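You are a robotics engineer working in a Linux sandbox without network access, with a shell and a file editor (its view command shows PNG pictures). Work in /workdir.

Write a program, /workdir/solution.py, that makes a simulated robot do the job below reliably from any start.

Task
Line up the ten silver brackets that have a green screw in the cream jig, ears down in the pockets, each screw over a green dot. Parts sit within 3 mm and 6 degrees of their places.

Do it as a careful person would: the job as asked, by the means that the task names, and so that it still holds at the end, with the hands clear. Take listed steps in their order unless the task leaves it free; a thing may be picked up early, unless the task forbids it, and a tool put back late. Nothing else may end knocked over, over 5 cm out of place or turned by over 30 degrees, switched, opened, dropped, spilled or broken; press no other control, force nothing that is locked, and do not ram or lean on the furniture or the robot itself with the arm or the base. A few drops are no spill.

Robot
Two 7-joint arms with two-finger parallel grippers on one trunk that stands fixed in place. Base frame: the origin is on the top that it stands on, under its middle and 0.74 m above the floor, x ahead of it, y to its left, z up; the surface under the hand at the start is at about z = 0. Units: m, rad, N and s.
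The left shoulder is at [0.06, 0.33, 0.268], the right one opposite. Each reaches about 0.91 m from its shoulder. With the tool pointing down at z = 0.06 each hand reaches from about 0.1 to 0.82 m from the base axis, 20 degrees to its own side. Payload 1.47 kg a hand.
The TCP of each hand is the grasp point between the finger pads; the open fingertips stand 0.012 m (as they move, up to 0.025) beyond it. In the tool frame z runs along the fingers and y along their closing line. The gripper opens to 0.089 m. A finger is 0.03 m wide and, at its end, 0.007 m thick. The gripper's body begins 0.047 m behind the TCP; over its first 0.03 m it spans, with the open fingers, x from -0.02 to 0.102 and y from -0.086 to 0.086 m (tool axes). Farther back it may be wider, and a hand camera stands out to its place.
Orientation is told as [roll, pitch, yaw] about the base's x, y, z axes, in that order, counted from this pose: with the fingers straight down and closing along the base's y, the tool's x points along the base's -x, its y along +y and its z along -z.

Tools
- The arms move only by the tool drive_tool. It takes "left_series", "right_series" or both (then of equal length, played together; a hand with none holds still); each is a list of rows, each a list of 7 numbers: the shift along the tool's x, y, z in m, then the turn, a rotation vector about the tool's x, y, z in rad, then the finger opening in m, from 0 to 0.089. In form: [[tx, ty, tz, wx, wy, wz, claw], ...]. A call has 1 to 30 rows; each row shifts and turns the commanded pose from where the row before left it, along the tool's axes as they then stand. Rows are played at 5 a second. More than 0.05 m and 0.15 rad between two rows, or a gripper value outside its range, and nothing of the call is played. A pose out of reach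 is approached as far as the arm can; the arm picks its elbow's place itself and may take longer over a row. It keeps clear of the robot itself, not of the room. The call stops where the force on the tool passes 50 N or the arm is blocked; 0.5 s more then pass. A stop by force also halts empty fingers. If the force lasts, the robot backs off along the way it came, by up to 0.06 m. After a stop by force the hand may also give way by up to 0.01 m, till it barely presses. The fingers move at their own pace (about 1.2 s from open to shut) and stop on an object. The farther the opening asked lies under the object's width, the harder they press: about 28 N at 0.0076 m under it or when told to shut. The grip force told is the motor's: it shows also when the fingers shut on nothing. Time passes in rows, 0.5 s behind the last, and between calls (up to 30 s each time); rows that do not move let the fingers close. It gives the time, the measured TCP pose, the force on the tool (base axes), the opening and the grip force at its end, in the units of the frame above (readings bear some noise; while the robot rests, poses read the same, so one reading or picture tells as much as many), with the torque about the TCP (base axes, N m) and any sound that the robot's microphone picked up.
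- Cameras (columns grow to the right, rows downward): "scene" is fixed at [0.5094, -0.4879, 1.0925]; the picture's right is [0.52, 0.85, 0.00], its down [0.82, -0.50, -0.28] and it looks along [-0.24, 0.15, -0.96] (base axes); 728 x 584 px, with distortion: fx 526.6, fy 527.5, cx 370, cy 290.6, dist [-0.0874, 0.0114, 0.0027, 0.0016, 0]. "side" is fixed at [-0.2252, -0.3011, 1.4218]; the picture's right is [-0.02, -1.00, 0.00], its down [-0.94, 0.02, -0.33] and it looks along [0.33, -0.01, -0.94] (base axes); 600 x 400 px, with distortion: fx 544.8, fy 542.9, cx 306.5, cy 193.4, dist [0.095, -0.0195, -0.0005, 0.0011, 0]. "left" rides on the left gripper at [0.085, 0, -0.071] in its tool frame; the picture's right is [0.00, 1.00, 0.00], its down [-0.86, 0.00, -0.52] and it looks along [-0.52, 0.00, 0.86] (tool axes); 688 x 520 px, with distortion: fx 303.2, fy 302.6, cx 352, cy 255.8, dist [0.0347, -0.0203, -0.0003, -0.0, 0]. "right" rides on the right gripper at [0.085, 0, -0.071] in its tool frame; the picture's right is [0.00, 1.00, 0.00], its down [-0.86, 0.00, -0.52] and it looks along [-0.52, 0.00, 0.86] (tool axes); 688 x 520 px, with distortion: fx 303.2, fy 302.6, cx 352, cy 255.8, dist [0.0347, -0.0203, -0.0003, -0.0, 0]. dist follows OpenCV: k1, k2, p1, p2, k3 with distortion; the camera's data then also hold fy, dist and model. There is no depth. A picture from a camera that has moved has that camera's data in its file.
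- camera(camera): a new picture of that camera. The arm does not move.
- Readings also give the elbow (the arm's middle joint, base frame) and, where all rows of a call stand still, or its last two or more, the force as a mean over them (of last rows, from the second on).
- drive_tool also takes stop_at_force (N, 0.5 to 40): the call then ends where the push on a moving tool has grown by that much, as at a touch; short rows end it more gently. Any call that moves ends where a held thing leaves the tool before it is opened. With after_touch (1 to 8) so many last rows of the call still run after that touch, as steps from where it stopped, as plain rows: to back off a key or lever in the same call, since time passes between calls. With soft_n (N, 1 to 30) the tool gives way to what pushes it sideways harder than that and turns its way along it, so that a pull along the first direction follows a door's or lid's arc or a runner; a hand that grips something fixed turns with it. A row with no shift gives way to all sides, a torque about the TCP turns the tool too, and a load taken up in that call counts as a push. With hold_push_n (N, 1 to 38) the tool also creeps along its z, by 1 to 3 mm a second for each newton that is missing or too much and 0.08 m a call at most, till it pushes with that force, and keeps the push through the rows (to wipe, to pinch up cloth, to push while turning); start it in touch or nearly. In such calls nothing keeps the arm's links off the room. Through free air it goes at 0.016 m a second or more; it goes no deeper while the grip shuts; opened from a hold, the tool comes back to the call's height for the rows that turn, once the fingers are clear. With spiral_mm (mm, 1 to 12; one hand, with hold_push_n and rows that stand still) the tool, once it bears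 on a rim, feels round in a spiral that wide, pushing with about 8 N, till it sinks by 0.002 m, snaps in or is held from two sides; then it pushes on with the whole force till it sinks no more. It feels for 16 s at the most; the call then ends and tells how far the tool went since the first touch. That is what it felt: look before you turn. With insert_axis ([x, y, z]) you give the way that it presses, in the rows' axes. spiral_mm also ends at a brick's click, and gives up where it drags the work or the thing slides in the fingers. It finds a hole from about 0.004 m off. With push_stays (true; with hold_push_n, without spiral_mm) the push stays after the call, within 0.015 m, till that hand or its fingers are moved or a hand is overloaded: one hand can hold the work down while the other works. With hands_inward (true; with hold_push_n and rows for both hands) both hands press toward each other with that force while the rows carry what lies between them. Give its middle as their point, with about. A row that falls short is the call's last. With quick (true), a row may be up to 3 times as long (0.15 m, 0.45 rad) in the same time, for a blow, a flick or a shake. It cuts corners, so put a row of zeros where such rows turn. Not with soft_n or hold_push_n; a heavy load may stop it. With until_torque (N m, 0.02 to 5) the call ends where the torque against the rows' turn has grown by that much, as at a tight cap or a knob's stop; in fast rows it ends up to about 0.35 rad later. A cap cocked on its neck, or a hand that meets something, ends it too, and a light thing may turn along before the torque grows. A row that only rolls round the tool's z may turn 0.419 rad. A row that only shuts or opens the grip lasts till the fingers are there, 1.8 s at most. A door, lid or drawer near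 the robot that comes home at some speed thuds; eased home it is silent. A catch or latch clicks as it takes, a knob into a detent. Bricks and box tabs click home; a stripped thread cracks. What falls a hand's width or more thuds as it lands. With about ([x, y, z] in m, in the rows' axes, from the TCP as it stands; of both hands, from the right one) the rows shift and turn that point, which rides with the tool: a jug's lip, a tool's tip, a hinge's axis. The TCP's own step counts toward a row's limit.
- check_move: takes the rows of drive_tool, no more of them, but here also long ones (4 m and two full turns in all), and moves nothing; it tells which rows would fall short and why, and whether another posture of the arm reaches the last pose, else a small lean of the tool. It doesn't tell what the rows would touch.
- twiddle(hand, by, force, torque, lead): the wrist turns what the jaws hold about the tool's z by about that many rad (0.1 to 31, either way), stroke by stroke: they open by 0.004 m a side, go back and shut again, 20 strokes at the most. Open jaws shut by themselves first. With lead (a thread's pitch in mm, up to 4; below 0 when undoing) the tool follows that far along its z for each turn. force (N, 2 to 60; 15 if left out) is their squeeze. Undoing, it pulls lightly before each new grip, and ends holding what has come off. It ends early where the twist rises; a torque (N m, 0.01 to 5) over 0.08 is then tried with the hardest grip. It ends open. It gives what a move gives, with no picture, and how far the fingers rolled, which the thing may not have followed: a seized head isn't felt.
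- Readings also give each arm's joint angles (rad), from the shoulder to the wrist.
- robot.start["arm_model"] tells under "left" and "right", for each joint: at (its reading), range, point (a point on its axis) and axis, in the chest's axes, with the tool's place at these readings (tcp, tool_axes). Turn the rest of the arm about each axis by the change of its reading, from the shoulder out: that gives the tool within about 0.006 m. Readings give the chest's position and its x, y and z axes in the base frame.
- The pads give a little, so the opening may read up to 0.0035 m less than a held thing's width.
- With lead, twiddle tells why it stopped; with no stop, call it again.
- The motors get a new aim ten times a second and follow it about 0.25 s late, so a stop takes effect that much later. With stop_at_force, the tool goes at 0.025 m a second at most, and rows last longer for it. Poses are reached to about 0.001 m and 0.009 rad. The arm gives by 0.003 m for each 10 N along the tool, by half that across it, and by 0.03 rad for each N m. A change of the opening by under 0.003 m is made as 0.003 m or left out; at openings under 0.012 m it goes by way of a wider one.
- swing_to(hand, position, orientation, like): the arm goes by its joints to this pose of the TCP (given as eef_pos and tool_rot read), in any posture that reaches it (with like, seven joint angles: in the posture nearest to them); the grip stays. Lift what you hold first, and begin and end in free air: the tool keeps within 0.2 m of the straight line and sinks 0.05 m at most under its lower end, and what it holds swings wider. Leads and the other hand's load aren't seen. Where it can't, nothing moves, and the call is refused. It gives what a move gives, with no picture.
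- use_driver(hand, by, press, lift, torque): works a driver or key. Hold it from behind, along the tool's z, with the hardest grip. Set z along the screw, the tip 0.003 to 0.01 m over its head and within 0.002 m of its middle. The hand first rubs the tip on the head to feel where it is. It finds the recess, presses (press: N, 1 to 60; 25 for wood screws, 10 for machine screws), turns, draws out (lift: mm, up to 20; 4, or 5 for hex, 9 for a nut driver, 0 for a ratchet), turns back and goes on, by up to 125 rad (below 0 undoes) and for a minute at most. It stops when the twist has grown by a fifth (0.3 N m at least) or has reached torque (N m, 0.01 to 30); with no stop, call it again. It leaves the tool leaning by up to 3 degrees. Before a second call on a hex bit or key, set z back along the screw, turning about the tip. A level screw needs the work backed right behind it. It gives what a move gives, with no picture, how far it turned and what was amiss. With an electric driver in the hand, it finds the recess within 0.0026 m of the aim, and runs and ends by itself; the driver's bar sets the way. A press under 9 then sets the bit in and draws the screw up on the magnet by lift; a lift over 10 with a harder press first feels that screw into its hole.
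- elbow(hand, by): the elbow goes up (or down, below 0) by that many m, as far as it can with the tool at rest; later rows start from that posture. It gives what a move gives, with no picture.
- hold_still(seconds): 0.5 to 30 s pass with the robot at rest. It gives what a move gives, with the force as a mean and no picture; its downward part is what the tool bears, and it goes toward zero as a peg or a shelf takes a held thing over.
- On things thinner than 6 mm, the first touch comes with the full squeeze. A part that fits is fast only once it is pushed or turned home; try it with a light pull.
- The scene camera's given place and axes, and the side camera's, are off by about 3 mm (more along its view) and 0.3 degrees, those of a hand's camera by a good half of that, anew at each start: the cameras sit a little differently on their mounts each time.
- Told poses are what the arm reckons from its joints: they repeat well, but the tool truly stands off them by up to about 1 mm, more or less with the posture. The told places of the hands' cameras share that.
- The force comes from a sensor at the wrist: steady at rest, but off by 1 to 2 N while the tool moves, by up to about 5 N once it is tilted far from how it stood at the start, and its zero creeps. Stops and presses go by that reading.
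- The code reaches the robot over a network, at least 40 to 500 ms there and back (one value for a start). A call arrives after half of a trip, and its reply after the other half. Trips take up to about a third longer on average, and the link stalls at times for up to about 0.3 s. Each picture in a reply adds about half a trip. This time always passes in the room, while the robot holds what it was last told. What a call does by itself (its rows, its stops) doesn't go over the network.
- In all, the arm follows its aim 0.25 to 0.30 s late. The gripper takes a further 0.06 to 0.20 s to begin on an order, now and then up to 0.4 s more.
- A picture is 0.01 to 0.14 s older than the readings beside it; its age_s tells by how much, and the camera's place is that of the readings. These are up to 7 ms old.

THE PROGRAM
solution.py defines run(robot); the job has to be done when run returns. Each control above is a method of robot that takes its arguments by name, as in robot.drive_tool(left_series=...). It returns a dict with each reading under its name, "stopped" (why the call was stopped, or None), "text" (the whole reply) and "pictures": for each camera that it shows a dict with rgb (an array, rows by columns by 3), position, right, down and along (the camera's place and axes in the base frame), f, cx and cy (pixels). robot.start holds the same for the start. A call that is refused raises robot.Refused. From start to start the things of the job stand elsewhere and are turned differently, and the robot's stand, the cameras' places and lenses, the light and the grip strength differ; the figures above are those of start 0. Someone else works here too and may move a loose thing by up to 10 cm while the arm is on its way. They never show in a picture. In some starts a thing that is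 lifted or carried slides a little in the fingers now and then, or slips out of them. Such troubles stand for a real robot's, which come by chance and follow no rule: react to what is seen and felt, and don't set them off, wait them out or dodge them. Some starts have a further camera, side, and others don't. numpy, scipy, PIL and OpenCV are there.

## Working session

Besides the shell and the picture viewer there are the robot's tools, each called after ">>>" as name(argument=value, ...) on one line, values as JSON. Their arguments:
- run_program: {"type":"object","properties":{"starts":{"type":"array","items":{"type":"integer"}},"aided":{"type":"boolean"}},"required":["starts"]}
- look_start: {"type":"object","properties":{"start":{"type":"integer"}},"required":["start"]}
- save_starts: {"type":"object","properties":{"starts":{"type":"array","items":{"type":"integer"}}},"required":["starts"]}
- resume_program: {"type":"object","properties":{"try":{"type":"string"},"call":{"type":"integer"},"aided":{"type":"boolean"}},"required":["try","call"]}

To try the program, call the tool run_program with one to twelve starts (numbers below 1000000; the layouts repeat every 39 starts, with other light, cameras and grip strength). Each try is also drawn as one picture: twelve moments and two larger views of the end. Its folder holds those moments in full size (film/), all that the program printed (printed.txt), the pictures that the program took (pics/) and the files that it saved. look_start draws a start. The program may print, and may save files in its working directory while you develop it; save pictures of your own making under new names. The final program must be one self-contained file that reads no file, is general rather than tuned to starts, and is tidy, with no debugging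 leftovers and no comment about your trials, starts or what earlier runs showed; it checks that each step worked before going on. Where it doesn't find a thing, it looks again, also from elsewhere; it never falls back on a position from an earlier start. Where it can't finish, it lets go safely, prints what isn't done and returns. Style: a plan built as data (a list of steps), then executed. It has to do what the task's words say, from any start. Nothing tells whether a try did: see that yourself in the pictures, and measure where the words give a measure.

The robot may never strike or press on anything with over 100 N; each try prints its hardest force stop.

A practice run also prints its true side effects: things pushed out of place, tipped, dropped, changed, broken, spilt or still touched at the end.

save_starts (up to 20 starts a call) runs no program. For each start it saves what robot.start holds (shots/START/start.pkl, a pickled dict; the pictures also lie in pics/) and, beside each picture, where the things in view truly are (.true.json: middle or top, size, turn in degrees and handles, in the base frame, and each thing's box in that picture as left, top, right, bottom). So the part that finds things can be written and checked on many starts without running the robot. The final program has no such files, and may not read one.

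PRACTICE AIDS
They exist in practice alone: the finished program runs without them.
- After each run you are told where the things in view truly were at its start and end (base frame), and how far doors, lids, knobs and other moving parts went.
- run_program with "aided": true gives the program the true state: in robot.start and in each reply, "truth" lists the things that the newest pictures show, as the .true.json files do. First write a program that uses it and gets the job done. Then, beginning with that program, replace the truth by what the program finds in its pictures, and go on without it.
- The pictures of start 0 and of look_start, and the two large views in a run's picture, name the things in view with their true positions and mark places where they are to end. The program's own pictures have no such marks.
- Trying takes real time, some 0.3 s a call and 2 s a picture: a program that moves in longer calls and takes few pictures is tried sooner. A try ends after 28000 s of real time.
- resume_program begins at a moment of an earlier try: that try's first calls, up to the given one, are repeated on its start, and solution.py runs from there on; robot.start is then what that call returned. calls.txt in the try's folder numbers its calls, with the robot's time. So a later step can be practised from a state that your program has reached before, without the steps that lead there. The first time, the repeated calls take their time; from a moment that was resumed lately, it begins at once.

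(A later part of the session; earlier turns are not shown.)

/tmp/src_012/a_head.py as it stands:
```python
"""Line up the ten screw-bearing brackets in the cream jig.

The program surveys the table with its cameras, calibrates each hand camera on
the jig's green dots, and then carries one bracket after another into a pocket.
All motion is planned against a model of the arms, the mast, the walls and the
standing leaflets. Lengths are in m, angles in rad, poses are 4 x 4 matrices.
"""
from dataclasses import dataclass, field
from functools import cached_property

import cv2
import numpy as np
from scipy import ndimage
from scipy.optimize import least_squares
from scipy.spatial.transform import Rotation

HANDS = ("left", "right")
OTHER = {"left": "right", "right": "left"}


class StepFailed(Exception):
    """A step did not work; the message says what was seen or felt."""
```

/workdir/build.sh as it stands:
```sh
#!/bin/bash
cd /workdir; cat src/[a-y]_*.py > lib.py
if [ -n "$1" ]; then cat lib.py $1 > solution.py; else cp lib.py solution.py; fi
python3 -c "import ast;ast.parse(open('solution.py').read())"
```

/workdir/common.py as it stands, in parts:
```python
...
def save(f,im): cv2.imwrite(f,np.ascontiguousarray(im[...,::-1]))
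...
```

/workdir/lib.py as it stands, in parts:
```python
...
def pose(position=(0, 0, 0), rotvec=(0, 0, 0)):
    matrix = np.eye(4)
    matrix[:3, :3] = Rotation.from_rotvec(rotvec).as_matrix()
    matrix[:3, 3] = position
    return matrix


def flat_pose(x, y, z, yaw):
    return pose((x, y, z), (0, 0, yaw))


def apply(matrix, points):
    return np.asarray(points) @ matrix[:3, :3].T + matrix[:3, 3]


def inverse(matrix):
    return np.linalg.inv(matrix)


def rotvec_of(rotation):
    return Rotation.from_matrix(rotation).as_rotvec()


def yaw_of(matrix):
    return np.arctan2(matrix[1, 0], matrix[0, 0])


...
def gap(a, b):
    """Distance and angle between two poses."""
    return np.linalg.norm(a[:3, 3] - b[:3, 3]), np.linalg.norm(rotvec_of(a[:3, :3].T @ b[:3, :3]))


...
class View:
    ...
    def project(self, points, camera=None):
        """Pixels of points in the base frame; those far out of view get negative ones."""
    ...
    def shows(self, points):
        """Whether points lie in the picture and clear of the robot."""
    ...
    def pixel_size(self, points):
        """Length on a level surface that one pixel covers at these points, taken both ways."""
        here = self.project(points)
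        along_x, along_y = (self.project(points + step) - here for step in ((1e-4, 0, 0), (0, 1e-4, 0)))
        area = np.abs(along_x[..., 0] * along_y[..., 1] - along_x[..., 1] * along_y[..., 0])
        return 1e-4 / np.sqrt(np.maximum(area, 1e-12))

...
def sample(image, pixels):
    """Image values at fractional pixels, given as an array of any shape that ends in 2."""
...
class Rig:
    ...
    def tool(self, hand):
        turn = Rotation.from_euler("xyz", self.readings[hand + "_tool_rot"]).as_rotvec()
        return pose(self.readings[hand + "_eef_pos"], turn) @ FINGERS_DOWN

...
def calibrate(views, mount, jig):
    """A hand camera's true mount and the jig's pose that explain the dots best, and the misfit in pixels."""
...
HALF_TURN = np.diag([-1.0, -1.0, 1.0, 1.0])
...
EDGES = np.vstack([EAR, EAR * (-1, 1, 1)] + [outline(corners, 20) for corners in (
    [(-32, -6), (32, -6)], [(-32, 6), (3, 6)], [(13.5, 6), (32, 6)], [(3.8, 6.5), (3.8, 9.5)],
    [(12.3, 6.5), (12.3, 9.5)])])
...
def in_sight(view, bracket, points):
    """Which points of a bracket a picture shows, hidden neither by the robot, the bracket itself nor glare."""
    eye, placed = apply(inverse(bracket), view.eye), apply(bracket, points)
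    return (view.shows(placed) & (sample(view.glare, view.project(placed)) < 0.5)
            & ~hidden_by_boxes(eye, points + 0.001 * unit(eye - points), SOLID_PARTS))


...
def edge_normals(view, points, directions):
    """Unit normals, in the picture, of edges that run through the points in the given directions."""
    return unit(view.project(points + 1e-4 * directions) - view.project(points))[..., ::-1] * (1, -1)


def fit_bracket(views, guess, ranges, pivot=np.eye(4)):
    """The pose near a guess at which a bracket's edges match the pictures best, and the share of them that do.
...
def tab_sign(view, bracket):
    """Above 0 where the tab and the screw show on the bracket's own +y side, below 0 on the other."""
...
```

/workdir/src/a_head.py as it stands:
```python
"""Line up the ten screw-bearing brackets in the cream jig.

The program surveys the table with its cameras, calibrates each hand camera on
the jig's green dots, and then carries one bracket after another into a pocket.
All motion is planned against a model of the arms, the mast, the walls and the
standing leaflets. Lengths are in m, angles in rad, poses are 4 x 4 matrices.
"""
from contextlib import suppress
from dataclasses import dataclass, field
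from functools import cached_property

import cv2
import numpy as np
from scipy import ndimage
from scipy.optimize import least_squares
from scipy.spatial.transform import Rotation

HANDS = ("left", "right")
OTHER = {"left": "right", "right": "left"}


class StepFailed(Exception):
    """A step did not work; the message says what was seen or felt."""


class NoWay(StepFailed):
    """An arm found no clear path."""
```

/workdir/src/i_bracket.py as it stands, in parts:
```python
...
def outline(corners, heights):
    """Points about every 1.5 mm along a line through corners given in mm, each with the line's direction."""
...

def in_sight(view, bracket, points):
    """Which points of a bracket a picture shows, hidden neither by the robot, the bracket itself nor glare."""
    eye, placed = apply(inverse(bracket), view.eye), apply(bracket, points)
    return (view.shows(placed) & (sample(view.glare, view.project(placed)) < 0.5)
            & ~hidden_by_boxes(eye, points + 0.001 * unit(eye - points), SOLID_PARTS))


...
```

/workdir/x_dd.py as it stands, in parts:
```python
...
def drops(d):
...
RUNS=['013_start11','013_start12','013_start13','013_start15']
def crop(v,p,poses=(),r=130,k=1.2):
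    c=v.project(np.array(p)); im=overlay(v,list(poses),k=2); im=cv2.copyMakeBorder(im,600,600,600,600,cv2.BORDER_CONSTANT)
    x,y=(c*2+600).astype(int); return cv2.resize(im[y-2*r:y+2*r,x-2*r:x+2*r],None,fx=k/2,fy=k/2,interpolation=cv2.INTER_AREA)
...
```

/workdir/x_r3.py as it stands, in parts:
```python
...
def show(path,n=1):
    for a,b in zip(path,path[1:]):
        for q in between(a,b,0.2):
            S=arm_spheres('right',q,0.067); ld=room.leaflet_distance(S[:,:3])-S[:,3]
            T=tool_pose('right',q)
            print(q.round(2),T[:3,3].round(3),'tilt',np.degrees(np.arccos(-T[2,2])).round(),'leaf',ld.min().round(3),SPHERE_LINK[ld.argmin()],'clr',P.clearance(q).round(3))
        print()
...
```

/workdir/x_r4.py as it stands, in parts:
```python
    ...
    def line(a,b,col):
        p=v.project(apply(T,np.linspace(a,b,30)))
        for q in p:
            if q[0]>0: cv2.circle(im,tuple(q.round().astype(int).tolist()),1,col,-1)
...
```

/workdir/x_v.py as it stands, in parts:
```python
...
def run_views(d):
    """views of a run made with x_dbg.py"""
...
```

```bash
cd /workdir && cat x_s1.py x_dd.py x_drop.py x_dbg.py x_v.py
```

```text
from x_dd import *
import time,sys,lib
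def line3(a,b):
    a,b=0.001*np.array([a,b],float); n=max(1,round(np.linalg.norm(b-a)/0.0015))
    return np.stack([a+(b-a)*(np.arange(n)[:,None]+.5)/n,np.tile(unit(b-a),(n,1))],1)
LEGS=np.vstack([line3((x,y,3),(x,y,18)) for x in (-32.5,32.5) for y in (-6,6)])
if 'legs' in sys.argv:
    lib.EDGES=np.vstack([lib.EDGES,LEGS]); EDGES=lib.EDGES
    lib.SOLID_PARTS=np.vstack([lib.SOLID_PARTS,0.001*np.array([[(s*a,b,0.3),(s*c,d,0.7)] for s in(1,-1) for a,b,c,d in ((33,-6.5,38.5,6.5),(43.5,-9,50,9))])])
TURNS=Rotation.from_euler('xyz',np.stack(np.meshgrid(np.arange(-180,180,12),np.arange(-15,16,5),np.arange(0,180,4.)),-1).reshape(-1,3),degrees=True).as_matrix()
def search(views,spot,keep=60):
    step,reach,pad=0.003,15,20
    MID=np.array([0,0,0.01])
    ax=step*np.arange(-reach-pad,reach+pad+1); zs=step*np.arange(-12,26)
    vox=np.stack(np.meshgrid(spot[0]+ax,spot[1]+ax,zs,indexing='ij'),-1)
    angles=np.arange(8)*np.pi/8; vols=[]
    for v in views:
        px=v.project(vox); shown=v.shows(vox.reshape(-1,3)).reshape(vox.shape[:3]); r=int(round(0.002/v.pixel_size(spot)))
        xx,xy,yy=np.moveaxis(v.edge_tensor,2,0); L=[]
        for a in angles:
            s=np.sqrt(np.maximum(np.cos(2*a)*(xx-yy)+2*np.sin(2*a)*xy,0)); s=(s/(s+0.05)).astype(np.float32)
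            s=cv2.dilate(s,cv2.getStructuringElement(cv2.MORPH_ELLIPSE,(2*r+1,2*r+1))); s=s-K*cv2.GaussianBlur(s,(0,0),4*r)
            L.append(sample(s,px)*shown)
        vols.append(np.array(L,np.float32))
    E=EDGES[::4]; res=[]; n=2*reach+1
    for R in TURNS:
        pts=(E[:,0]-MID)@R.T; d=E[:,1]@R.T; cell=np.round(pts/step).astype(int)+(pad,pad,15); tot=np.zeros((n,n,10),np.float32)
        for v,vol in zip(views,vols):
            nm=edge_normals(v,spot+pts,d); b=np.round(np.arctan2(nm[:,1],nm[:,0])/(np.pi/8)).astype(int)%8
            for k,(i,j,l) in zip(b,cell): tot+=vol[k,i:i+n,j:j+n,l:l+10]
        i,j,l=np.unravel_index(tot.argmax(),tot.shape); T=np.eye(4); T[:3,:3]=R; T[:3,3]=vox[i+pad,j+pad,l+15]-R@MID; res.append((tot.max()/len(E)/len(views),T))
    res.sort(key=lambda r:-r[0]); fits=[]
    for k,(sc,T) in enumerate(res[:keep]):
        f,s=fit_bracket(views,T,[1e-9]*6,pose(MID)) if 0 else refine(views,T)
        fits.append((s,k,sc,f))
    fits.sort(key=lambda r:-r[0]); return fits
def refine(views,T):
    best=None
    for _ in range(2): T,s=fit_bracket(views,T,[1e-9]*6,pose((0,0,0.01)))
    return T,s
K=0.5
if __name__=='__main__':
    ims=[]
    for d in RUNS[int(sys.argv[1])::2]:
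        for e in drops(d):
            t0=time.time(); t=e['truth']; fits=search(e['views'],np.array([*e['lost'][:2,3],0.02])); outs=[]
            for s,k,sc,f in fits:
                c=apply(f,[0,0,0.01])
                if all(np.linalg.norm(c-o[0])>0.006 or abs(f[:3,2]@o[1][:3,2])<0.9 for o in outs): outs.append((c,f,s,k,sc))
            print(d,t['tilt'],round(time.time()-t0),' | '.join(f"{s:.2f} #{k} {sc:.2f} d{np.linalg.norm(c-t['centre'])*1000:.0f}/{min(np.linalg.norm(c-u['centre']) for u in e['all'])*1000:.0f} t{np.degrees(np.arccos(f[2,2])):.0f}" for c,f,s,k,sc in outs[:3]),flush=True)
from x_v import *
import re
np.set_printoptions(suppress=True,linewidth=200,precision=3)
def drops(d):
    vs,_,_=run_views(d); meta=pickle.load(open(f'runs/{d}/views.pkl','rb'))[0]; L=open(f'runs/{d}/printed.txt').read().split('\n'); out=[]
    jig=find_jig([v for v in vs[:14] if v.tool[2,3]>0.3]); seen=[]
    for i,l in enumerate(L):
        if l.startswith('DBG dropped'):
            x,y,z,yaw=map(float,re.findall(r'-?\d+\.?\d*(?:e[-+]\d+)?',l)[:4]); ids=[int(m.split()[2]) for m in L[i:] if m.startswith('DBG pic')][:3]
            T=meta[ids[-1]]['truth']; T=T['things'] if isinstance(T,dict) else T
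            before=[t['centre'] for k in range(ids[0]) for t in (meta[k]['truth'] or [])]
            new=[t for k in ids for t in meta[k]['truth'] if t['name']=='zinc bracket' and not any(np.allclose(t['centre'],c,atol=0.0015) for c in before)]
            t=min(new,key=lambda t:np.hypot(t['centre'][0]-x,t['centre'][1]-y))
            out.append(dict(views=[vs[k] for k in ids],lost=flat_pose(x,y,0.045,np.radians(yaw)),truth=t,jig=jig,all=[u for k in ids for u in meta[k]['truth'] if u['name']=='zinc bracket']))
    return out
RUNS=['013_start11','013_start12','013_start13','013_start15']
def crop(v,p,poses=(),r=130,k=1.2):
    c=v.project(np.array(p)); im=overlay(v,list(poses),k=2); im=cv2.copyMakeBorder(im,600,600,600,600,cv2.BORDER_CONSTANT)
    x,y=(c*2+600).astype(int); return cv2.resize(im[y-2*r:y+2*r,x-2*r:x+2*r],None,fx=k/2,fy=k/2,interpolation=cv2.INTER_AREA)
if __name__=='__main__':
    ims=[]
    for d in RUNS:
        for e in drops(d):
            t=e['truth']; print(d,e['lost'][:2,3],round(np.degrees(yaw_of(e['lost']))),{k:t[k] for k in t if k not in('name','box')})
            ims.append(crop(e['views'][1],t['centre'],r=110,k=1.3))
    save('t.png',np.vstack([np.hstack(ims[i:i+4]) for i in range(0,16,4)]))
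def SABOTAGE():
    """drop experiment: after 4 seated, open the fingers somewhere over the jig, then take three pictures"""
    rng = np.random.default_rng(int(abs(hash(str(id(Job))))) % 9999)
    orig = Job.set_in_pocket
    def sip(self, t):
        if len(self.filled) < 3: return orig(self, t)
        h = t.hand; n = len(drops); drops.append(1)
        target = self.seat(h, t.pocket) @ flat_pose(rng.uniform(-0.06, 0.06), rng.uniform(-0.06, 0.06), 0, rng.normal() * 0.4)
        self.rig.drive(h, hover_pose(target, t.grip))
        self.rig.set_opening(h, t.grip.opening); self.rig.settle()
        print('DBG dropped', target[:3, 3].round(4), round(np.degrees(yaw_of(target)), 1), t.pocket, sorted(self.filled))
        for k, (hh, sl) in enumerate(((0.13, 0.45), (0.13, 0.15), (0.13, 0.45))):
            self.look_at(target[:3, 3], hh, k * 2.1 + np.array([0, -0.5, 0.5]), [h], slant=sl)
        fl = sorted(range(10), key=lambda k: abs(k - t.pocket))
        self.filled |= {t.pocket, *[k for k in fl if k not in self.filled and k != t.pocket][:1]}
        if len(self.filled) >= 10: raise SystemExit
        raise StepFailed('sabotage')
    drops = []
    Job.set_in_pocket = sip
# ---- dev instrumentation
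import pickle as _pk
_run = run
SABOTAGE = None
def run(robot):
    views, swings = [], []
    look, swing = Rig.look, Rig.swing
    def my_look(self, camera):
        v = look(self, camera); d = {k: getattr(v, k) for k in ('camera','matrix','distortion','hand','tool','opening')}
        d['time'] = self.readings['time']; d['posture'] = {h: self.posture(h) for h in HANDS}; d['truth'] = self.last_truth; views.append(d); print('DBG pic', len(views) - 1, d['time'])
        _pk.dump((views, self.told_mount, self.mount), open('views.pkl', 'wb')); _pk.dump(swings, open('swings.pkl', 'wb')); return v
    class Proxy:
        def __getattr__(self, n): return getattr(robot, n)
        def camera(self, **k):
            r = robot.camera(**k); Rig.last_truth = r.get('truth'); return r
        def swing_to(self, **k):
            try: return robot.swing_to(**k)
            except robot.Refused as e: print('DBG refused', str(e)[:160]); raise
    def my_swing(self, h, q):
        q0 = self.posture(h); ok = swing(self, h, q); e = np.abs(self.spheres(h) - arm_spheres(h, q, self.opening(h))).max()
        swings.append((h, q0, q, self.posture(h), ok, self.opening(h), self.readings['time']))
        if not ok or e > 0.04 or self.readings['stopped']: print('DBG swing', h, ok, q0.round(2), q.round(2), self.posture(h).round(2), round(e, 3), self.readings['stopped'], self.opening(h), self.tool(h)[:3, 3])
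        return ok
    drive = Rig.drive
    def off(a, b):
        d = inverse(a) @ b; return (d[:3, 3] * 1000).round(1), np.degrees(rotvec_of(d[:3, :3])).round(1)
    def my_drive(self, h, goal, *a, **k):
        r = drive(self, h, goal, *a, **k)
        if r: print('DBG drv stop', *off(goal, self.tool(h)), r[:110], self.readings[h + '_ft_force'], self.opening(h))
        return r
    Rig.look, Rig.swing, Rig.drive = my_look, my_swing, my_drive
    fl = Job.find_lost
    def my_fl(self):
        print('DBG lost', self.lost[:3, 3].round(3), round(np.degrees(yaw_of(self.lost))), self.rig.readings['time']); fl(self)
    Job.find_lost = my_fl
    if SABOTAGE: SABOTAGE()
    _run(Proxy())
    print(' ' * 1600)
from lib import *
from common import *
import pickle
def views_of(d):
    vs,told,mount=pickle.load(open(f'runs/{d}/views.pkl','rb')); out=[]
    for v in vs:
        v=View(**v); v.rgb=v.rgb.astype(np.float32)
        if v.hand: v.camera=v.tool@mount[v.hand]
        out.append(v)
    return out,told,mount
def ortho(v,T,hx,hy,res,z):
    X,Y=np.meshgrid(np.arange(-hx,hx+1e-9,res),np.arange(hy,-hy-1e-9,-res))
    px=v.project(apply(T,np.stack([X,Y,0*X+z],-1))).astype(np.float32)
    return np.clip(cv2.remap(v.rgb,px,None,cv2.INTER_CUBIC),0,255).astype(np.uint8)
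import glob
def run_views(d):
    """views of a run made with x_dbg.py"""
    vs,told,mount=pickle.load(open(f'runs/{d}/views.pkl','rb')); fs=[f for f in sorted(glob.glob(f'runs/{d}/pics/*.png'),key=lambda f:int(f.split('/')[-1].split('_')[0])) if '/000_' not in f]
    assert len(fs)>=len(vs),(len(fs),len(vs))
    out=[]
    for m,f in zip(vs,fs):
        v=View(cv2.imread(f)[...,::-1].astype(np.float32),m['camera'],m['matrix'],m['distortion'],m['hand'],m['tool'],m['opening'])
        if v.hand: v.camera=v.tool@mount[v.hand]
        S=[arm_spheres(h,m['posture'][h])[(SPHERE_LINK<=4)|(h!=v.hand)] for h in HANDS]
        v.cover(np.vstack(S+[MAST_SPHERES,BASE_SPHERES])); v.time=m['time']; v.file=f; out.append(v)
    return out,told,mount
def overlay(v,poses,box=None,k=2):
    im=cv2.resize(v.rgb.astype(np.uint8),None,fx=k,fy=k,interpolation=cv2.INTER_CUBIC)
    for B,col in zip(poses,[(255,0,0),(0,255,255),(255,255,0),(255,0,255)]*5):
        E=EDGES[in_sight(v,B,EDGES[:,0]),0]
        for p in v.project(apply(B,E)): cv2.circle(im,tuple(((p+0.5)*k-0.5).round().astype(int).tolist()),1,col,-1)
    if box: im=im[box[1]*k:box[3]*k,box[0]*k:box[2]*k]
    return im
```

```bash
cd /workdir && cp -r src /tmp/src_013 && cat > src/j_search.py <<'EOF'
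# ------------------------------------------ finding a bracket that has fallen

MIDDLE = pose((0, 0, 0.01))
VOXEL, SEARCH_REACH, SEARCH_LEVELS = 0.003, 30, 11  # reach and levels in voxels
EDGE_SLOPES = np.arange(8) * np.pi / 8
ALL_TURNS = Rotation.from_euler(
    "xyz", list(product(range(-180, 180, 12), range(-15, 16, 5), range(0, 180, 4))), degrees=True).as_matrix()


def without_brackets(view, brackets):
    """A copy of a picture in which the edges of these brackets count as unseen."""
    mask = np.zeros(view.rgb.shape[:2], np.uint8)
    for bracket in brackets:
        edges = apply(bracket, EDGES[in_sight(view, bracket, EDGES[:, 0]), 0])
        for pixel in view.project(edges).round().astype(int).tolist():
            cv2.circle(mask, pixel, 2, 1, -1)
    copy = replace(view)
    copy.edge_tensor, copy.glare = view.edge_tensor * (1 - mask[..., None]), np.maximum(view.glare, mask)
    return copy


def edge_volumes(view, voxels, spot):
    """For each slope in the picture: how much such an edge stands out where each voxel shows, in percent."""
    pixels, shown = view.project(voxels), view.shows(voxels)
    radius = int(np.clip(round(0.002 / view.pixel_size(spot)), 1, 5))
    disc = cv2.getStructuringElement(cv2.MORPH_ELLIPSE, (2 * radius + 1,) * 2)
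    xx, xy, yy = np.moveaxis(view.edge_tensor, 2, 0)
    volumes = []
    for angle in EDGE_SLOPES:
        slope = np.sqrt(np.maximum(np.cos(2 * angle) * (xx - yy) + 2 * np.sin(2 * angle) * xy, 0), dtype=np.float32)
        strength = cv2.dilate(slope / (slope + 0.05), disc)
        volumes.append(shown * sample(strength - 0.5 * cv2.GaussianBlur(strength, (0, 0), 4 * radius), pixels))
    return (100 * np.array(volumes)).astype(np.int16)


def likely_poses(views, spot, count):
    """For every turn of a bracket the place near a spot at which most of its edges show; the best of them."""
    border, below = 20, 12
    across = VOXEL * np.arange(-SEARCH_REACH - border, SEARCH_REACH + border + 1)
    heights = 0.008 + VOXEL * np.arange(-below, SEARCH_LEVELS + below)
    z, x, y = np.meshgrid(heights, spot[0] + across, spot[1] + across, indexing="ij")
    voxels = np.stack([x, y, z], axis=-1).reshape(-1, 3)
    first, length = below * x[0].size, SEARCH_LEVELS * x[0].size
    inner = np.flatnonzero(np.abs(voxels[first:first + length, :2] - spot[:2]).max(axis=1) < SEARCH_REACH * VOXEL)
    points = (EDGES[::4, 0] - MIDDLE[:3, 3]) @ np.swapaxes(ALL_TURNS, 1, 2)
    directions = EDGES[::4, 1] @ np.swapaxes(ALL_TURNS, 1, 2)
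    offsets = first + np.round(points / VOXEL).astype(int) @ (len(across), 1, x[0].size)
    volumes, starts = np.concatenate([edge_volumes(view, voxels, spot) for view in views]).ravel(), []
    for index, view in enumerate(views):
        normals = edge_normals(view, spot + points, directions)
        slopes = np.round(np.arctan2(normals[..., 1], normals[..., 0]) / EDGE_SLOPES[1]).astype(int) % len(EDGE_SLOPES)
        starts.append((index * len(EDGE_SLOPES) + slopes) * len(voxels) + offsets)
    found = []
    for turn, turn_starts in zip(ALL_TURNS, np.hstack(starts).tolist()):
        scores = np.zeros(length, np.int16)
        for start in turn_starts:
            scores += volumes[start:start + length]
        best = inner[scores[inner].argmax()]
        found.append((scores[best], pose(voxels[first + best], rotvec_of(turn)) @ inverse(MIDDLE)))
    return [bracket for _, bracket in sorted(found, key=lambda entry: -entry[0])[:count]]


def search_bracket(views, spot):
    """The pose of a bracket that lies in any way near a spot, and the share of its edges that show."""
    def refined(bracket):
        for _ in range(2):
            bracket, support = fit_bracket(views, bracket, [1e-9] * 6, MIDDLE)
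        return bracket, support

    bracket, support = max(map(refined, likely_poses(views, np.append(spot[:2], 0.02), 150)), key=lambda fit: fit[1])
    if sum(tab_sign(view, bracket) for view in views) < 0:
        return refined(bracket @ HALF_TURN)
    return bracket, support


EOF
python3 - <<'EOF'
import re
p='src/a_head.py'; s=open(p).read()
s=s.replace("from dataclasses import dataclass, field\nfrom functools import cached_property\n","from dataclasses import dataclass, field, replace\nfrom functools import cached_property\nfrom itertools import product\n")
open(p,'w').write(s)
EOF
./build.sh
cat > x_s2.py <<'EOF'
from x_dd import *
import time,sys,lib
def known_of(e):
    out=[]
    for u in e['all']:
        if np.linalg.norm(np.array(u['centre'])-e['truth']['centre'])<0.002 or u['tilt']>1: continue
        B=flat_pose(*u['centre'][:2],u['centre'][2]-0.0102,np.radians(u['yaw']))
        if any(gap(B,o)[0]<0.003 for o in out): continue
        B,s=fit_bracket(e['views'],B,(0.002,0.002,0.001,0,0,0.02)); out.append(B)
    return out
def others(e):
    out=[]
    for u in e['all']:
        if np.linalg.norm(np.array(u['centre'])-e['truth']['centre'])>0.002 and u['tilt']>1 and not any(np.allclose(u['centre'],o) for o in out): out.append(u['centre'])
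    return out
if __name__=='__main__':
    rng=np.random.default_rng(1); res=[]
    for d in RUNS[int(sys.argv[1])::2]:
        prev=[]
        for e in drops(d):
            t=e['truth']; kn=known_of(e)+prev; vs=[without_brackets(v,kn) for v in e['views']]
            a=rng.uniform(0,6.28); spot=np.array([*t['centre'][:2],0])+0.07*np.array([np.cos(a),np.sin(a),0])
            t0=time.time(); f,s=search_bracket(vs,spot); dt=time.time()-t0
            c=apply(f,[0,0,0.01]); tabs=[round(float(tab_sign(v,f)),2) for v in vs]
            vs2=[without_brackets(v,kn+[f]) for v in e['views']]; f2,s2=search_bracket(vs2,spot); c2=apply(f2,[0,0,0.01])
            print(d,'tilt',t['tilt'],'yaw',t['yaw'],f"{dt:.0f}s s={s:.2f} d={np.linalg.norm(c-t['centre'])*1000:.0f} tilt {np.degrees(np.arccos(f[2,2])):.0f} yaw {np.degrees(yaw_of(f)):.0f} tabs {tabs} | false {s2:.2f} d={np.linalg.norm(c2-c)*1000:.0f} tilt {np.degrees(np.arccos(f2[2,2])):.0f} z {c2[2]:.3f}",flush=True)
            res.append((d,f,s,f2,s2,kn)); prev=prev+[f]
    pickle.dump(res,open(f'/tmp/s2_{sys.argv[1]}.pkl','wb'))
EOF
export OMP_NUM_THREADS=1; (timeout 560 python3 x_s2.py 0 > /tmp/o0 2>&1 &) ; timeout 560 python3 x_s2.py 1 > /tmp/o1 2>&1; sleep 5; cat /tmp/o0 /tmp/o1
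```

```text
013_start11 tilt 138 yaw 16.0 22s s=0.81 d=1 tilt 138 yaw 16 tabs [0.86, 0.23, 0.46] | false 0.66 d=1 tilt 137 z 0.024
013_start11 tilt 7 yaw -20.0 20s s=0.84 d=79 tilt 168 yaw 53 tabs [0.93, 0.75, 0.45] | false 0.84 d=79 tilt 7 z 0.031
013_start11 tilt 0 yaw 0.0 23s s=0.89 d=1 tilt 0 yaw 0 tabs [0.8, 0.98, 0.16] | false 0.57 d=55 tilt 109 z 0.013
013_start11 tilt 10 yaw 26.0 22s s=0.89 d=1 tilt 10 yaw 26 tabs [0.19, 0.86, 0.62] | false 0.31 d=66 tilt 121 z 0.014
013_start13 tilt 180 yaw 0.0 20s s=0.88 d=2 tilt 180 yaw 0 tabs [0.65, 0.88, -0.0] | false 0.43 d=55 tilt 72 z 0.020
013_start13 tilt 123 yaw -6.0 21s s=0.79 d=24 tilt 180 yaw -179 tabs [0.85, 0.74, 0.87] | false 0.62 d=24 tilt 124 z 0.025
013_start13 tilt 5 yaw -16.0 21s s=0.85 d=1 tilt 5 yaw -16 tabs [1.98, 1.61, 0.78] | false 0.68 d=4 tilt 8 z 0.011
013_start13 tilt 90 yaw -8.0 22s s=0.80 d=93 tilt 5 yaw -16 tabs [1.8, 1.88, 1.82] | false 0.43 d=93 tilt 97 z 0.026
013_start12 tilt 64 yaw -17.0 19s s=0.81 d=158 tilt 3 yaw 27 tabs [0.97, 1.9, 0.4] | false 0.55 d=158 tilt 61 z 0.028
013_start12 tilt 5 yaw 21.0 22s s=0.92 d=0 tilt 5 yaw 21 tabs [1.18, 0.85, 0.82] | false 0.78 d=1 tilt 4 z 0.015
013_start12 tilt 7 yaw -11.0 21s s=0.85 d=2 tilt 7 yaw -11 tabs [0.88, 0.92, 0.4] | false 0.81 d=122 tilt 1 z 0.010
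013_start12 tilt 5 yaw -28.0 22s s=0.85 d=1 tilt 5 yaw -28 tabs [1.91, 1.87, 1.33] | false 0.43 d=14 tilt 87 z 0.012
013_start15 tilt 9 yaw -42.0 21s s=0.83 d=1 tilt 9 yaw -42 tabs [0.94, 0.79, 0.25] | false 0.52 d=26 tilt 77 z 0.014
013_start15 tilt 0 yaw 7.0 19s s=0.86 d=1 tilt 0 yaw 7 tabs [0.95, 0.88, 0.62] | false 0.41 d=80 tilt 54 z 0.024
013_start15 tilt 5 yaw 11.0 23s s=0.93 d=102 tilt 0 yaw 3 tabs [0.35, 1.0, 1.02] | false 0.92 d=102 tilt 5 z 0.015
013_start15 tilt 5 yaw 24.0 22s s=0.91 d=0 tilt 5 yaw 24 tabs [0.62, 0.94, 0.96] | false 0.70 d=2 tilt 6 z 0.015
```

```bash
cd /workdir && sed -i 's/cv2.circle(mask, pixel, 2, 1, -1)/cv2.circle(mask, pixel, 3, 1, -1)/' src/j_search.py && ./build.sh && cat > x_s3.py <<'EOF'
from x_s2 import *
def refined(views,b):
    for _ in range(2): b,s=fit_bracket(views,b,[1e-9]*6,MIDDLE)
    return b,s
def share(views,b): return np.mean([in_sight(v,b,EDGES[:,0]).mean() for v in views])
rng=np.random.default_rng(1); res=[]
for d in RUNS[int(sys.argv[1])::2]:
    for e in drops(d):
        t=e['truth']; kn=known_of(e)
        a=rng.uniform(0,6.28); spot=np.array([*t['centre'][:2],0.02])+0.07*np.array([np.cos(a),np.sin(a),0]); line=[]
        for it in range(4):
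            vs=[without_brackets(v,kn) for v in e['views']]
            fits=[refined(vs,b) for b in likely_poses(vs,spot,100)]; fits=[(b,s,share(vs,b)) for b,s in fits]
            b,s,sh=max(fits,key=lambda f:f[1]*f[2]**0.5); c=apply(b,[0,0,0.01]); dd=min(np.linalg.norm(c-u['centre']) for u in e['all']); dk=min([np.linalg.norm(c-apply(k,[0,0,0.01])) for k in kn]+[1])
            line.append(f"{s:.2f}*{sh:.2f}={s*sh**.5:.2f} d{np.linalg.norm(c-t['centre'])*1000:.0f}/{dd*1000:.0f}/k{dk*1000:.0f} t{np.degrees(np.arccos(b[2,2])):.0f}")
            if dd>0.004 or dk<0.005: break
            kn=kn+[b]
        print(d[4:],t['tilt'],' | '.join(line),flush=True)
EOF
export OMP_NUM_THREADS=1; (timeout 570 python3 x_s3.py 0 > /tmp/o0 2>&1 &) ; timeout 570 python3 x_s3.py 1 > /tmp/o1 2>&1; sleep 5; cat /tmp/o0 /tmp/o1
```

```text
start11 138 0.81*0.92=0.78 d1/1/k62 t138 | 0.38*0.64=0.30 d50/50/k50 t74
start11 7 0.85*0.83=0.78 d79/1/k49 t168 | 0.81*0.86=0.76 d1/1/k79 t7 | 0.42*0.58=0.32 d106/15/k15 t56
start11 0 0.89*0.91=0.85 d1/1/k183 t0 | 0.56*0.72=0.47 d50/50/k50 t109
start11 10 0.90*0.74=0.77 d1/1/k47 t10 | 0.49*0.70=0.41 d67/57/k57 t120
start13 180 0.88*0.84=0.81 d2/2/k114 t180 | 0.43*0.75=0.37 d55/55/k55 t72
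start13 123 0.81*0.83=0.73 d24/1/k119 t180 | 0.59*0.77=0.52 d1/1/k24 t124 | 0.31*0.63=0.25 d46/30/k30 t84
start12 64 0.57*0.73=0.48 d107/68/k68 t65
start12 5 0.92*0.87=0.86 d0/0/k100 t5 | 0.37*0.78=0.33 d124/70/k82 t54
start12 7 0.83*0.80=0.74 d2/2/k120 t7 | 0.57*0.79=0.51 d33/33/k34 t86
start12 5 0.84*0.78=0.74 d1/1/k97 t5 | 0.40*0.69=0.33 d17/17/k16 t89
start15 9 0.79*0.69=0.66 d1/1/k28 t9 | 0.48*0.55=0.36 d32/16/k16 t103
start15 0 0.86*0.89=0.81 d1/1/k138 t0 | 0.41*0.76=0.35 d79/79/k80 t55
start15 5 0.92*0.91=0.87 d1/1/k134 t5 | 0.93*0.74=0.80 d102/102/k102 t0
start15 5 0.91*0.87=0.85 d0/0/k53 t5 | 0.38*0.82=0.35 d34/34/k34 t60
```

```bash
cd /workdir && cat > x_t.py <<'EOF'
from x_s2 import *
def refined(views,b):
    for _ in range(2): b,s=fit_bracket(views,b,[1e-9]*6,MIDDLE)
    return b,s
rows=[]
for d,i in (('013_start12',0),('013_start12',2)):
    e=drops(d)[i]; t=e['truth']; kn=known_of(e); rng=np.random.default_rng(1)
    spot=np.array([*t['centre'][:2],0.02]); out=[]
    for it in range(3):
        vs=[without_brackets(v,kn+out) for v in e['views']]
        b,s=max([refined(vs,b) for b in likely_poses(vs,spot,60)],key=lambda f:f[1]); out.append(b); print(d,s,apply(b,[0,0,.01])-t['centre'],np.degrees(np.arccos(b[2,2])))
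    rows.append(np.hstack([crop(v,t['centre'],out,r=170,k=1.5) for v in e['views']]))
save('t.png',np.vstack(rows))
EOF
OMP_NUM_THREADS=1 python3 x_t.py
```

```text
013_start12 0.5527570603097011 [-0. -0.  0.] 61.24627945991967
013_start12 0.5025060641003987 [ 0.042 -0.033 -0.013] 78.89905467452834
013_start12 0.5297261199371588 [ 0.042 -0.078 -0.014] 78.7101674256437
013_start12 0.8292032870223364 [-0.002 -0.     0.   ] 7.166307456076128
013_start12 0.5381559942922413 [ 0.022 -0.026  0.002] 86.10224720421212
013_start12 0.4824593094058701 [ 0.022 -0.     0.001] 86.300976310014
```

View /workdir/t.png

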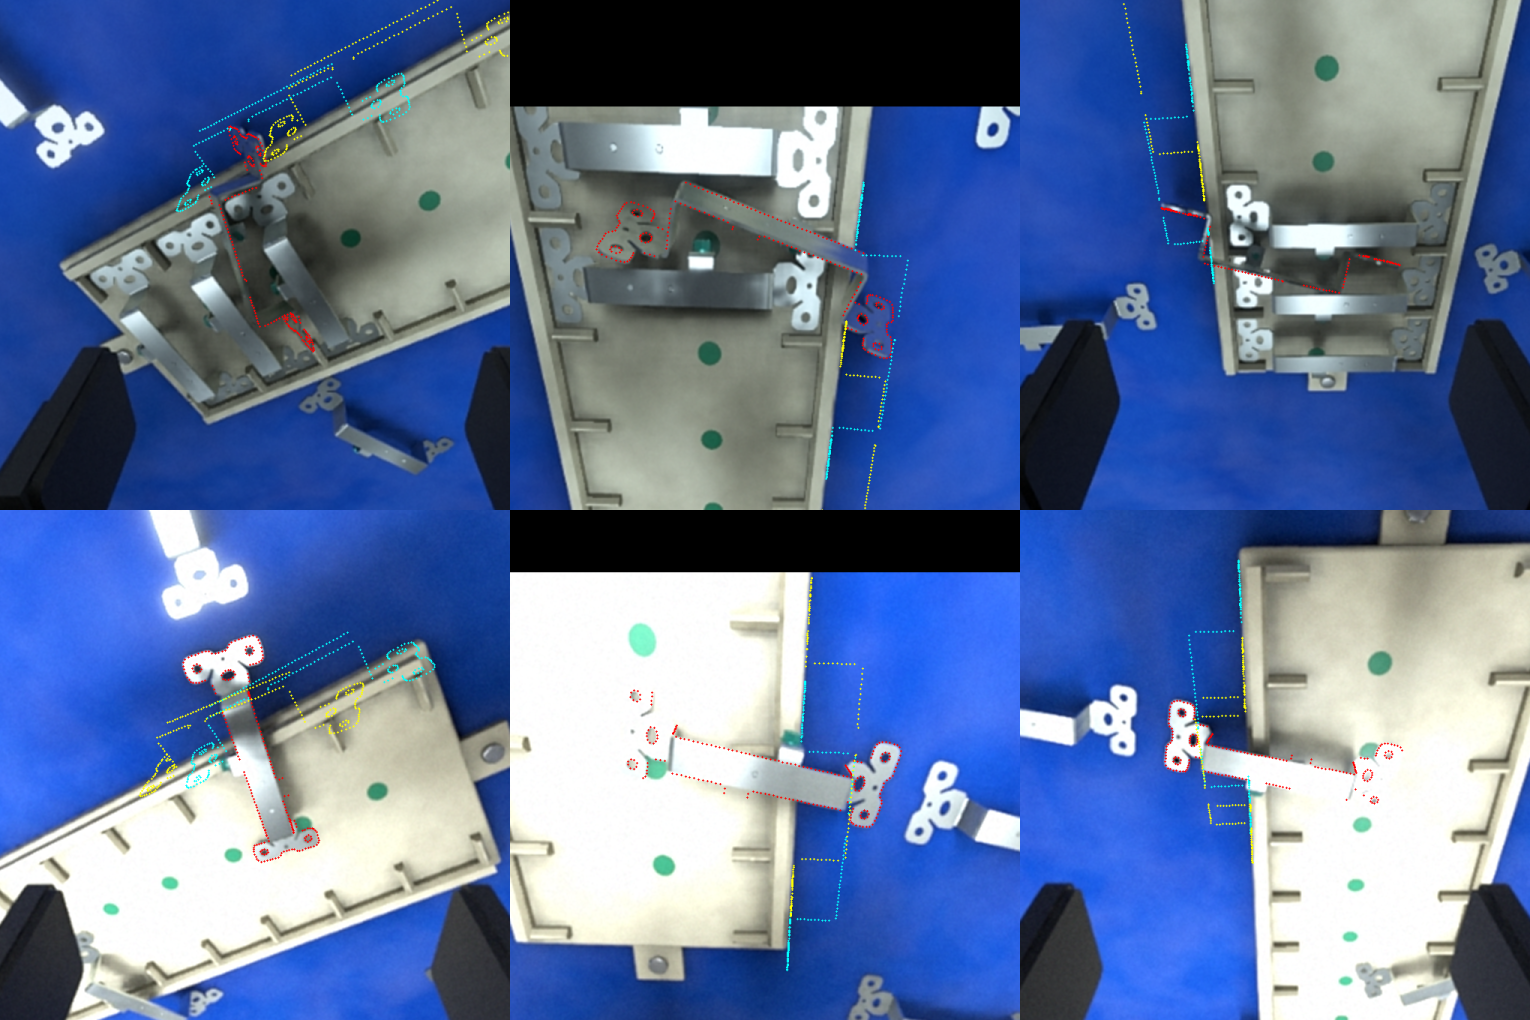

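```bash
cd /workdir && python3 - <<'EOF'
p='src/j_search.py'; s=open(p).read()
a=s.index("def without_brackets"); b=s.index("def edge_volumes")
s=s[:a]+'''def without_edges(view, points):
    """A copy of a picture in which the edges of known things, given as points, count as unseen."""
    mask = np.zeros(view.rgb.shape[:2], np.uint8)
    for pixel in view.project(points).round().astype(int).tolist():
        cv2.circle(mask, pixel, 2, 1, -1)
    copy = replace(view)
    copy.edge_tensor = view.edge_tensor * (1 - mask[..., None])
    copy.glare = np.maximum(view.glare, cv2.dilate(mask, np.ones((3, 3))))
    return copy


'''+s[b:]
a=s.index("def search_bracket")
s=s[:a]+'''def search_bracket(views, spot):
    """The pose of a bracket that lies in any way near a spot, and how well the pictures bear that out."""
    def refined(bracket):
        for _ in range(2):
            bracket, support = fit_bracket(views, bracket, [1e-9] * 6, MIDDLE)
        share_in_sight = np.mean([in_sight(view, bracket, EDGES[:, 0]) for view in views])
        return bracket, support * np.sqrt(share_in_sight) * (lowest_point(bracket) > -0.003)

    bracket, score = max(map(refined, likely_poses(views, np.append(spot[:2], 0.02), 150)), key=lambda fit: fit[1])
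    if sum(tab_sign(view, bracket) for view in views) < 0:
        return refined(bracket @ HALF_TURN)
    return bracket, score


'''
s=s.replace('''

def without_edges''','''HALF_JIG = np.vstack(
    [outline([(x, -204), (x, 204)], z)[:, 0] for x, z in ((54, 0), (54, 9), (61, 9), (61, -8))]
    + [outline([(38, y + side), (54, y + side)], 7)[:, 0] for y in range(-200, 201, 40) for side in (-2, 2)])
JIG_EDGES = np.vstack([HALF_JIG, HALF_JIG * (-1, 1, 1)])  # of its side walls and of the ribs between its pockets


def without_edges''',1).replace("as_matrix()\nHALF_JIG","as_matrix()\nHALF_JIG").replace("as_matrix()HALF_JIG","as_matrix()\nHALF_JIG")
open(p,'w').write(s)
p='src/i_bracket.py'; s=open(p).read()
s=s.replace('''def in_sight(''','''def lowest_point(bracket):
    return apply(bracket, EDGES[:, 0])[:, 2].min()


def in_sight(''',1)
open(p,'w').write(s)
EOF
./build.sh; sed -n 1,16p src/j_search.py
cat > x_t.py <<'EOF'
from x_s2 import *
rows=[]
for d,i in (('013_start12',0),('013_start13',2)):
    e=drops(d)[i]; t=e['truth']
    vs,told,mount=run_views(d); h=e['views'][0].hand
    cal=[v for v in vs[:20] if v.hand==h and v.tool[2,3]<0.12]
    _,jig,_=calibrate(cal[:4],told[h],e['jig']); print(jig[:3,3],e['jig'][:3,3])
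    ims=[]
    for v in e['views']:
        im=cv2.resize(v.rgb.astype(np.uint8),None,fx=2,fy=2,interpolation=cv2.INTER_CUBIC)
        for p in v.project(apply(jig,JIG_EDGES[::2])): cv2.circle(im,tuple(((p+0.5)*2-0.5).round().astype(int).tolist()),1,(255,0,0),-1)
        c=(v.project(np.array(t['centre']))*2).astype(int)+600; im=cv2.copyMakeBorder(im,600,600,600,600,cv2.BORDER_CONSTANT); ims.append(im[c[1]-270:c[1]+270,c[0]-270:c[0]+270])
    rows.append(np.hstack(ims))
save('t.png',np.vstack(rows))
EOF
python3 x_t.py
```

```text
# ------------------------------------------ finding a bracket that has fallen

MIDDLE = pose((0, 0, 0.01))
VOXEL, SEARCH_REACH, SEARCH_LEVELS = 0.003, 30, 11  # reach and levels in voxels
EDGE_SLOPES = np.arange(8) * np.pi / 8
ALL_TURNS = Rotation.from_euler(
    "xyz", list(product(range(-180, 180, 12), range(-15, 16, 5), range(0, 180, 4))), degrees=True).as_matrix()
HALF_JIG = np.vstack(
    [outline([(x, -204), (x, 204)], z)[:, 0] for x, z in ((54, 0), (54, 9), (61, 9), (61, -8))]
    + [outline([(38, y + side), (54, y + side)], 7)[:, 0] for y in range(-200, 201, 40) for side in (-2, 2)])
JIG_EDGES = np.vstack([HALF_JIG, HALF_JIG * (-1, 1, 1)])  # of its side walls and of the ribs between its pockets


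def without_edges(view, points):
    """A copy of a picture in which the edges of known things, given as points, count as unseen."""
    mask = np.zeros(view.rgb.shape[:2], np.uint8)
[ 0.3   -0.007  0.008] [ 0.299 -0.007  0.008]
[ 0.299 -0.107  0.008] [ 0.298 -0.108  0.008]
```

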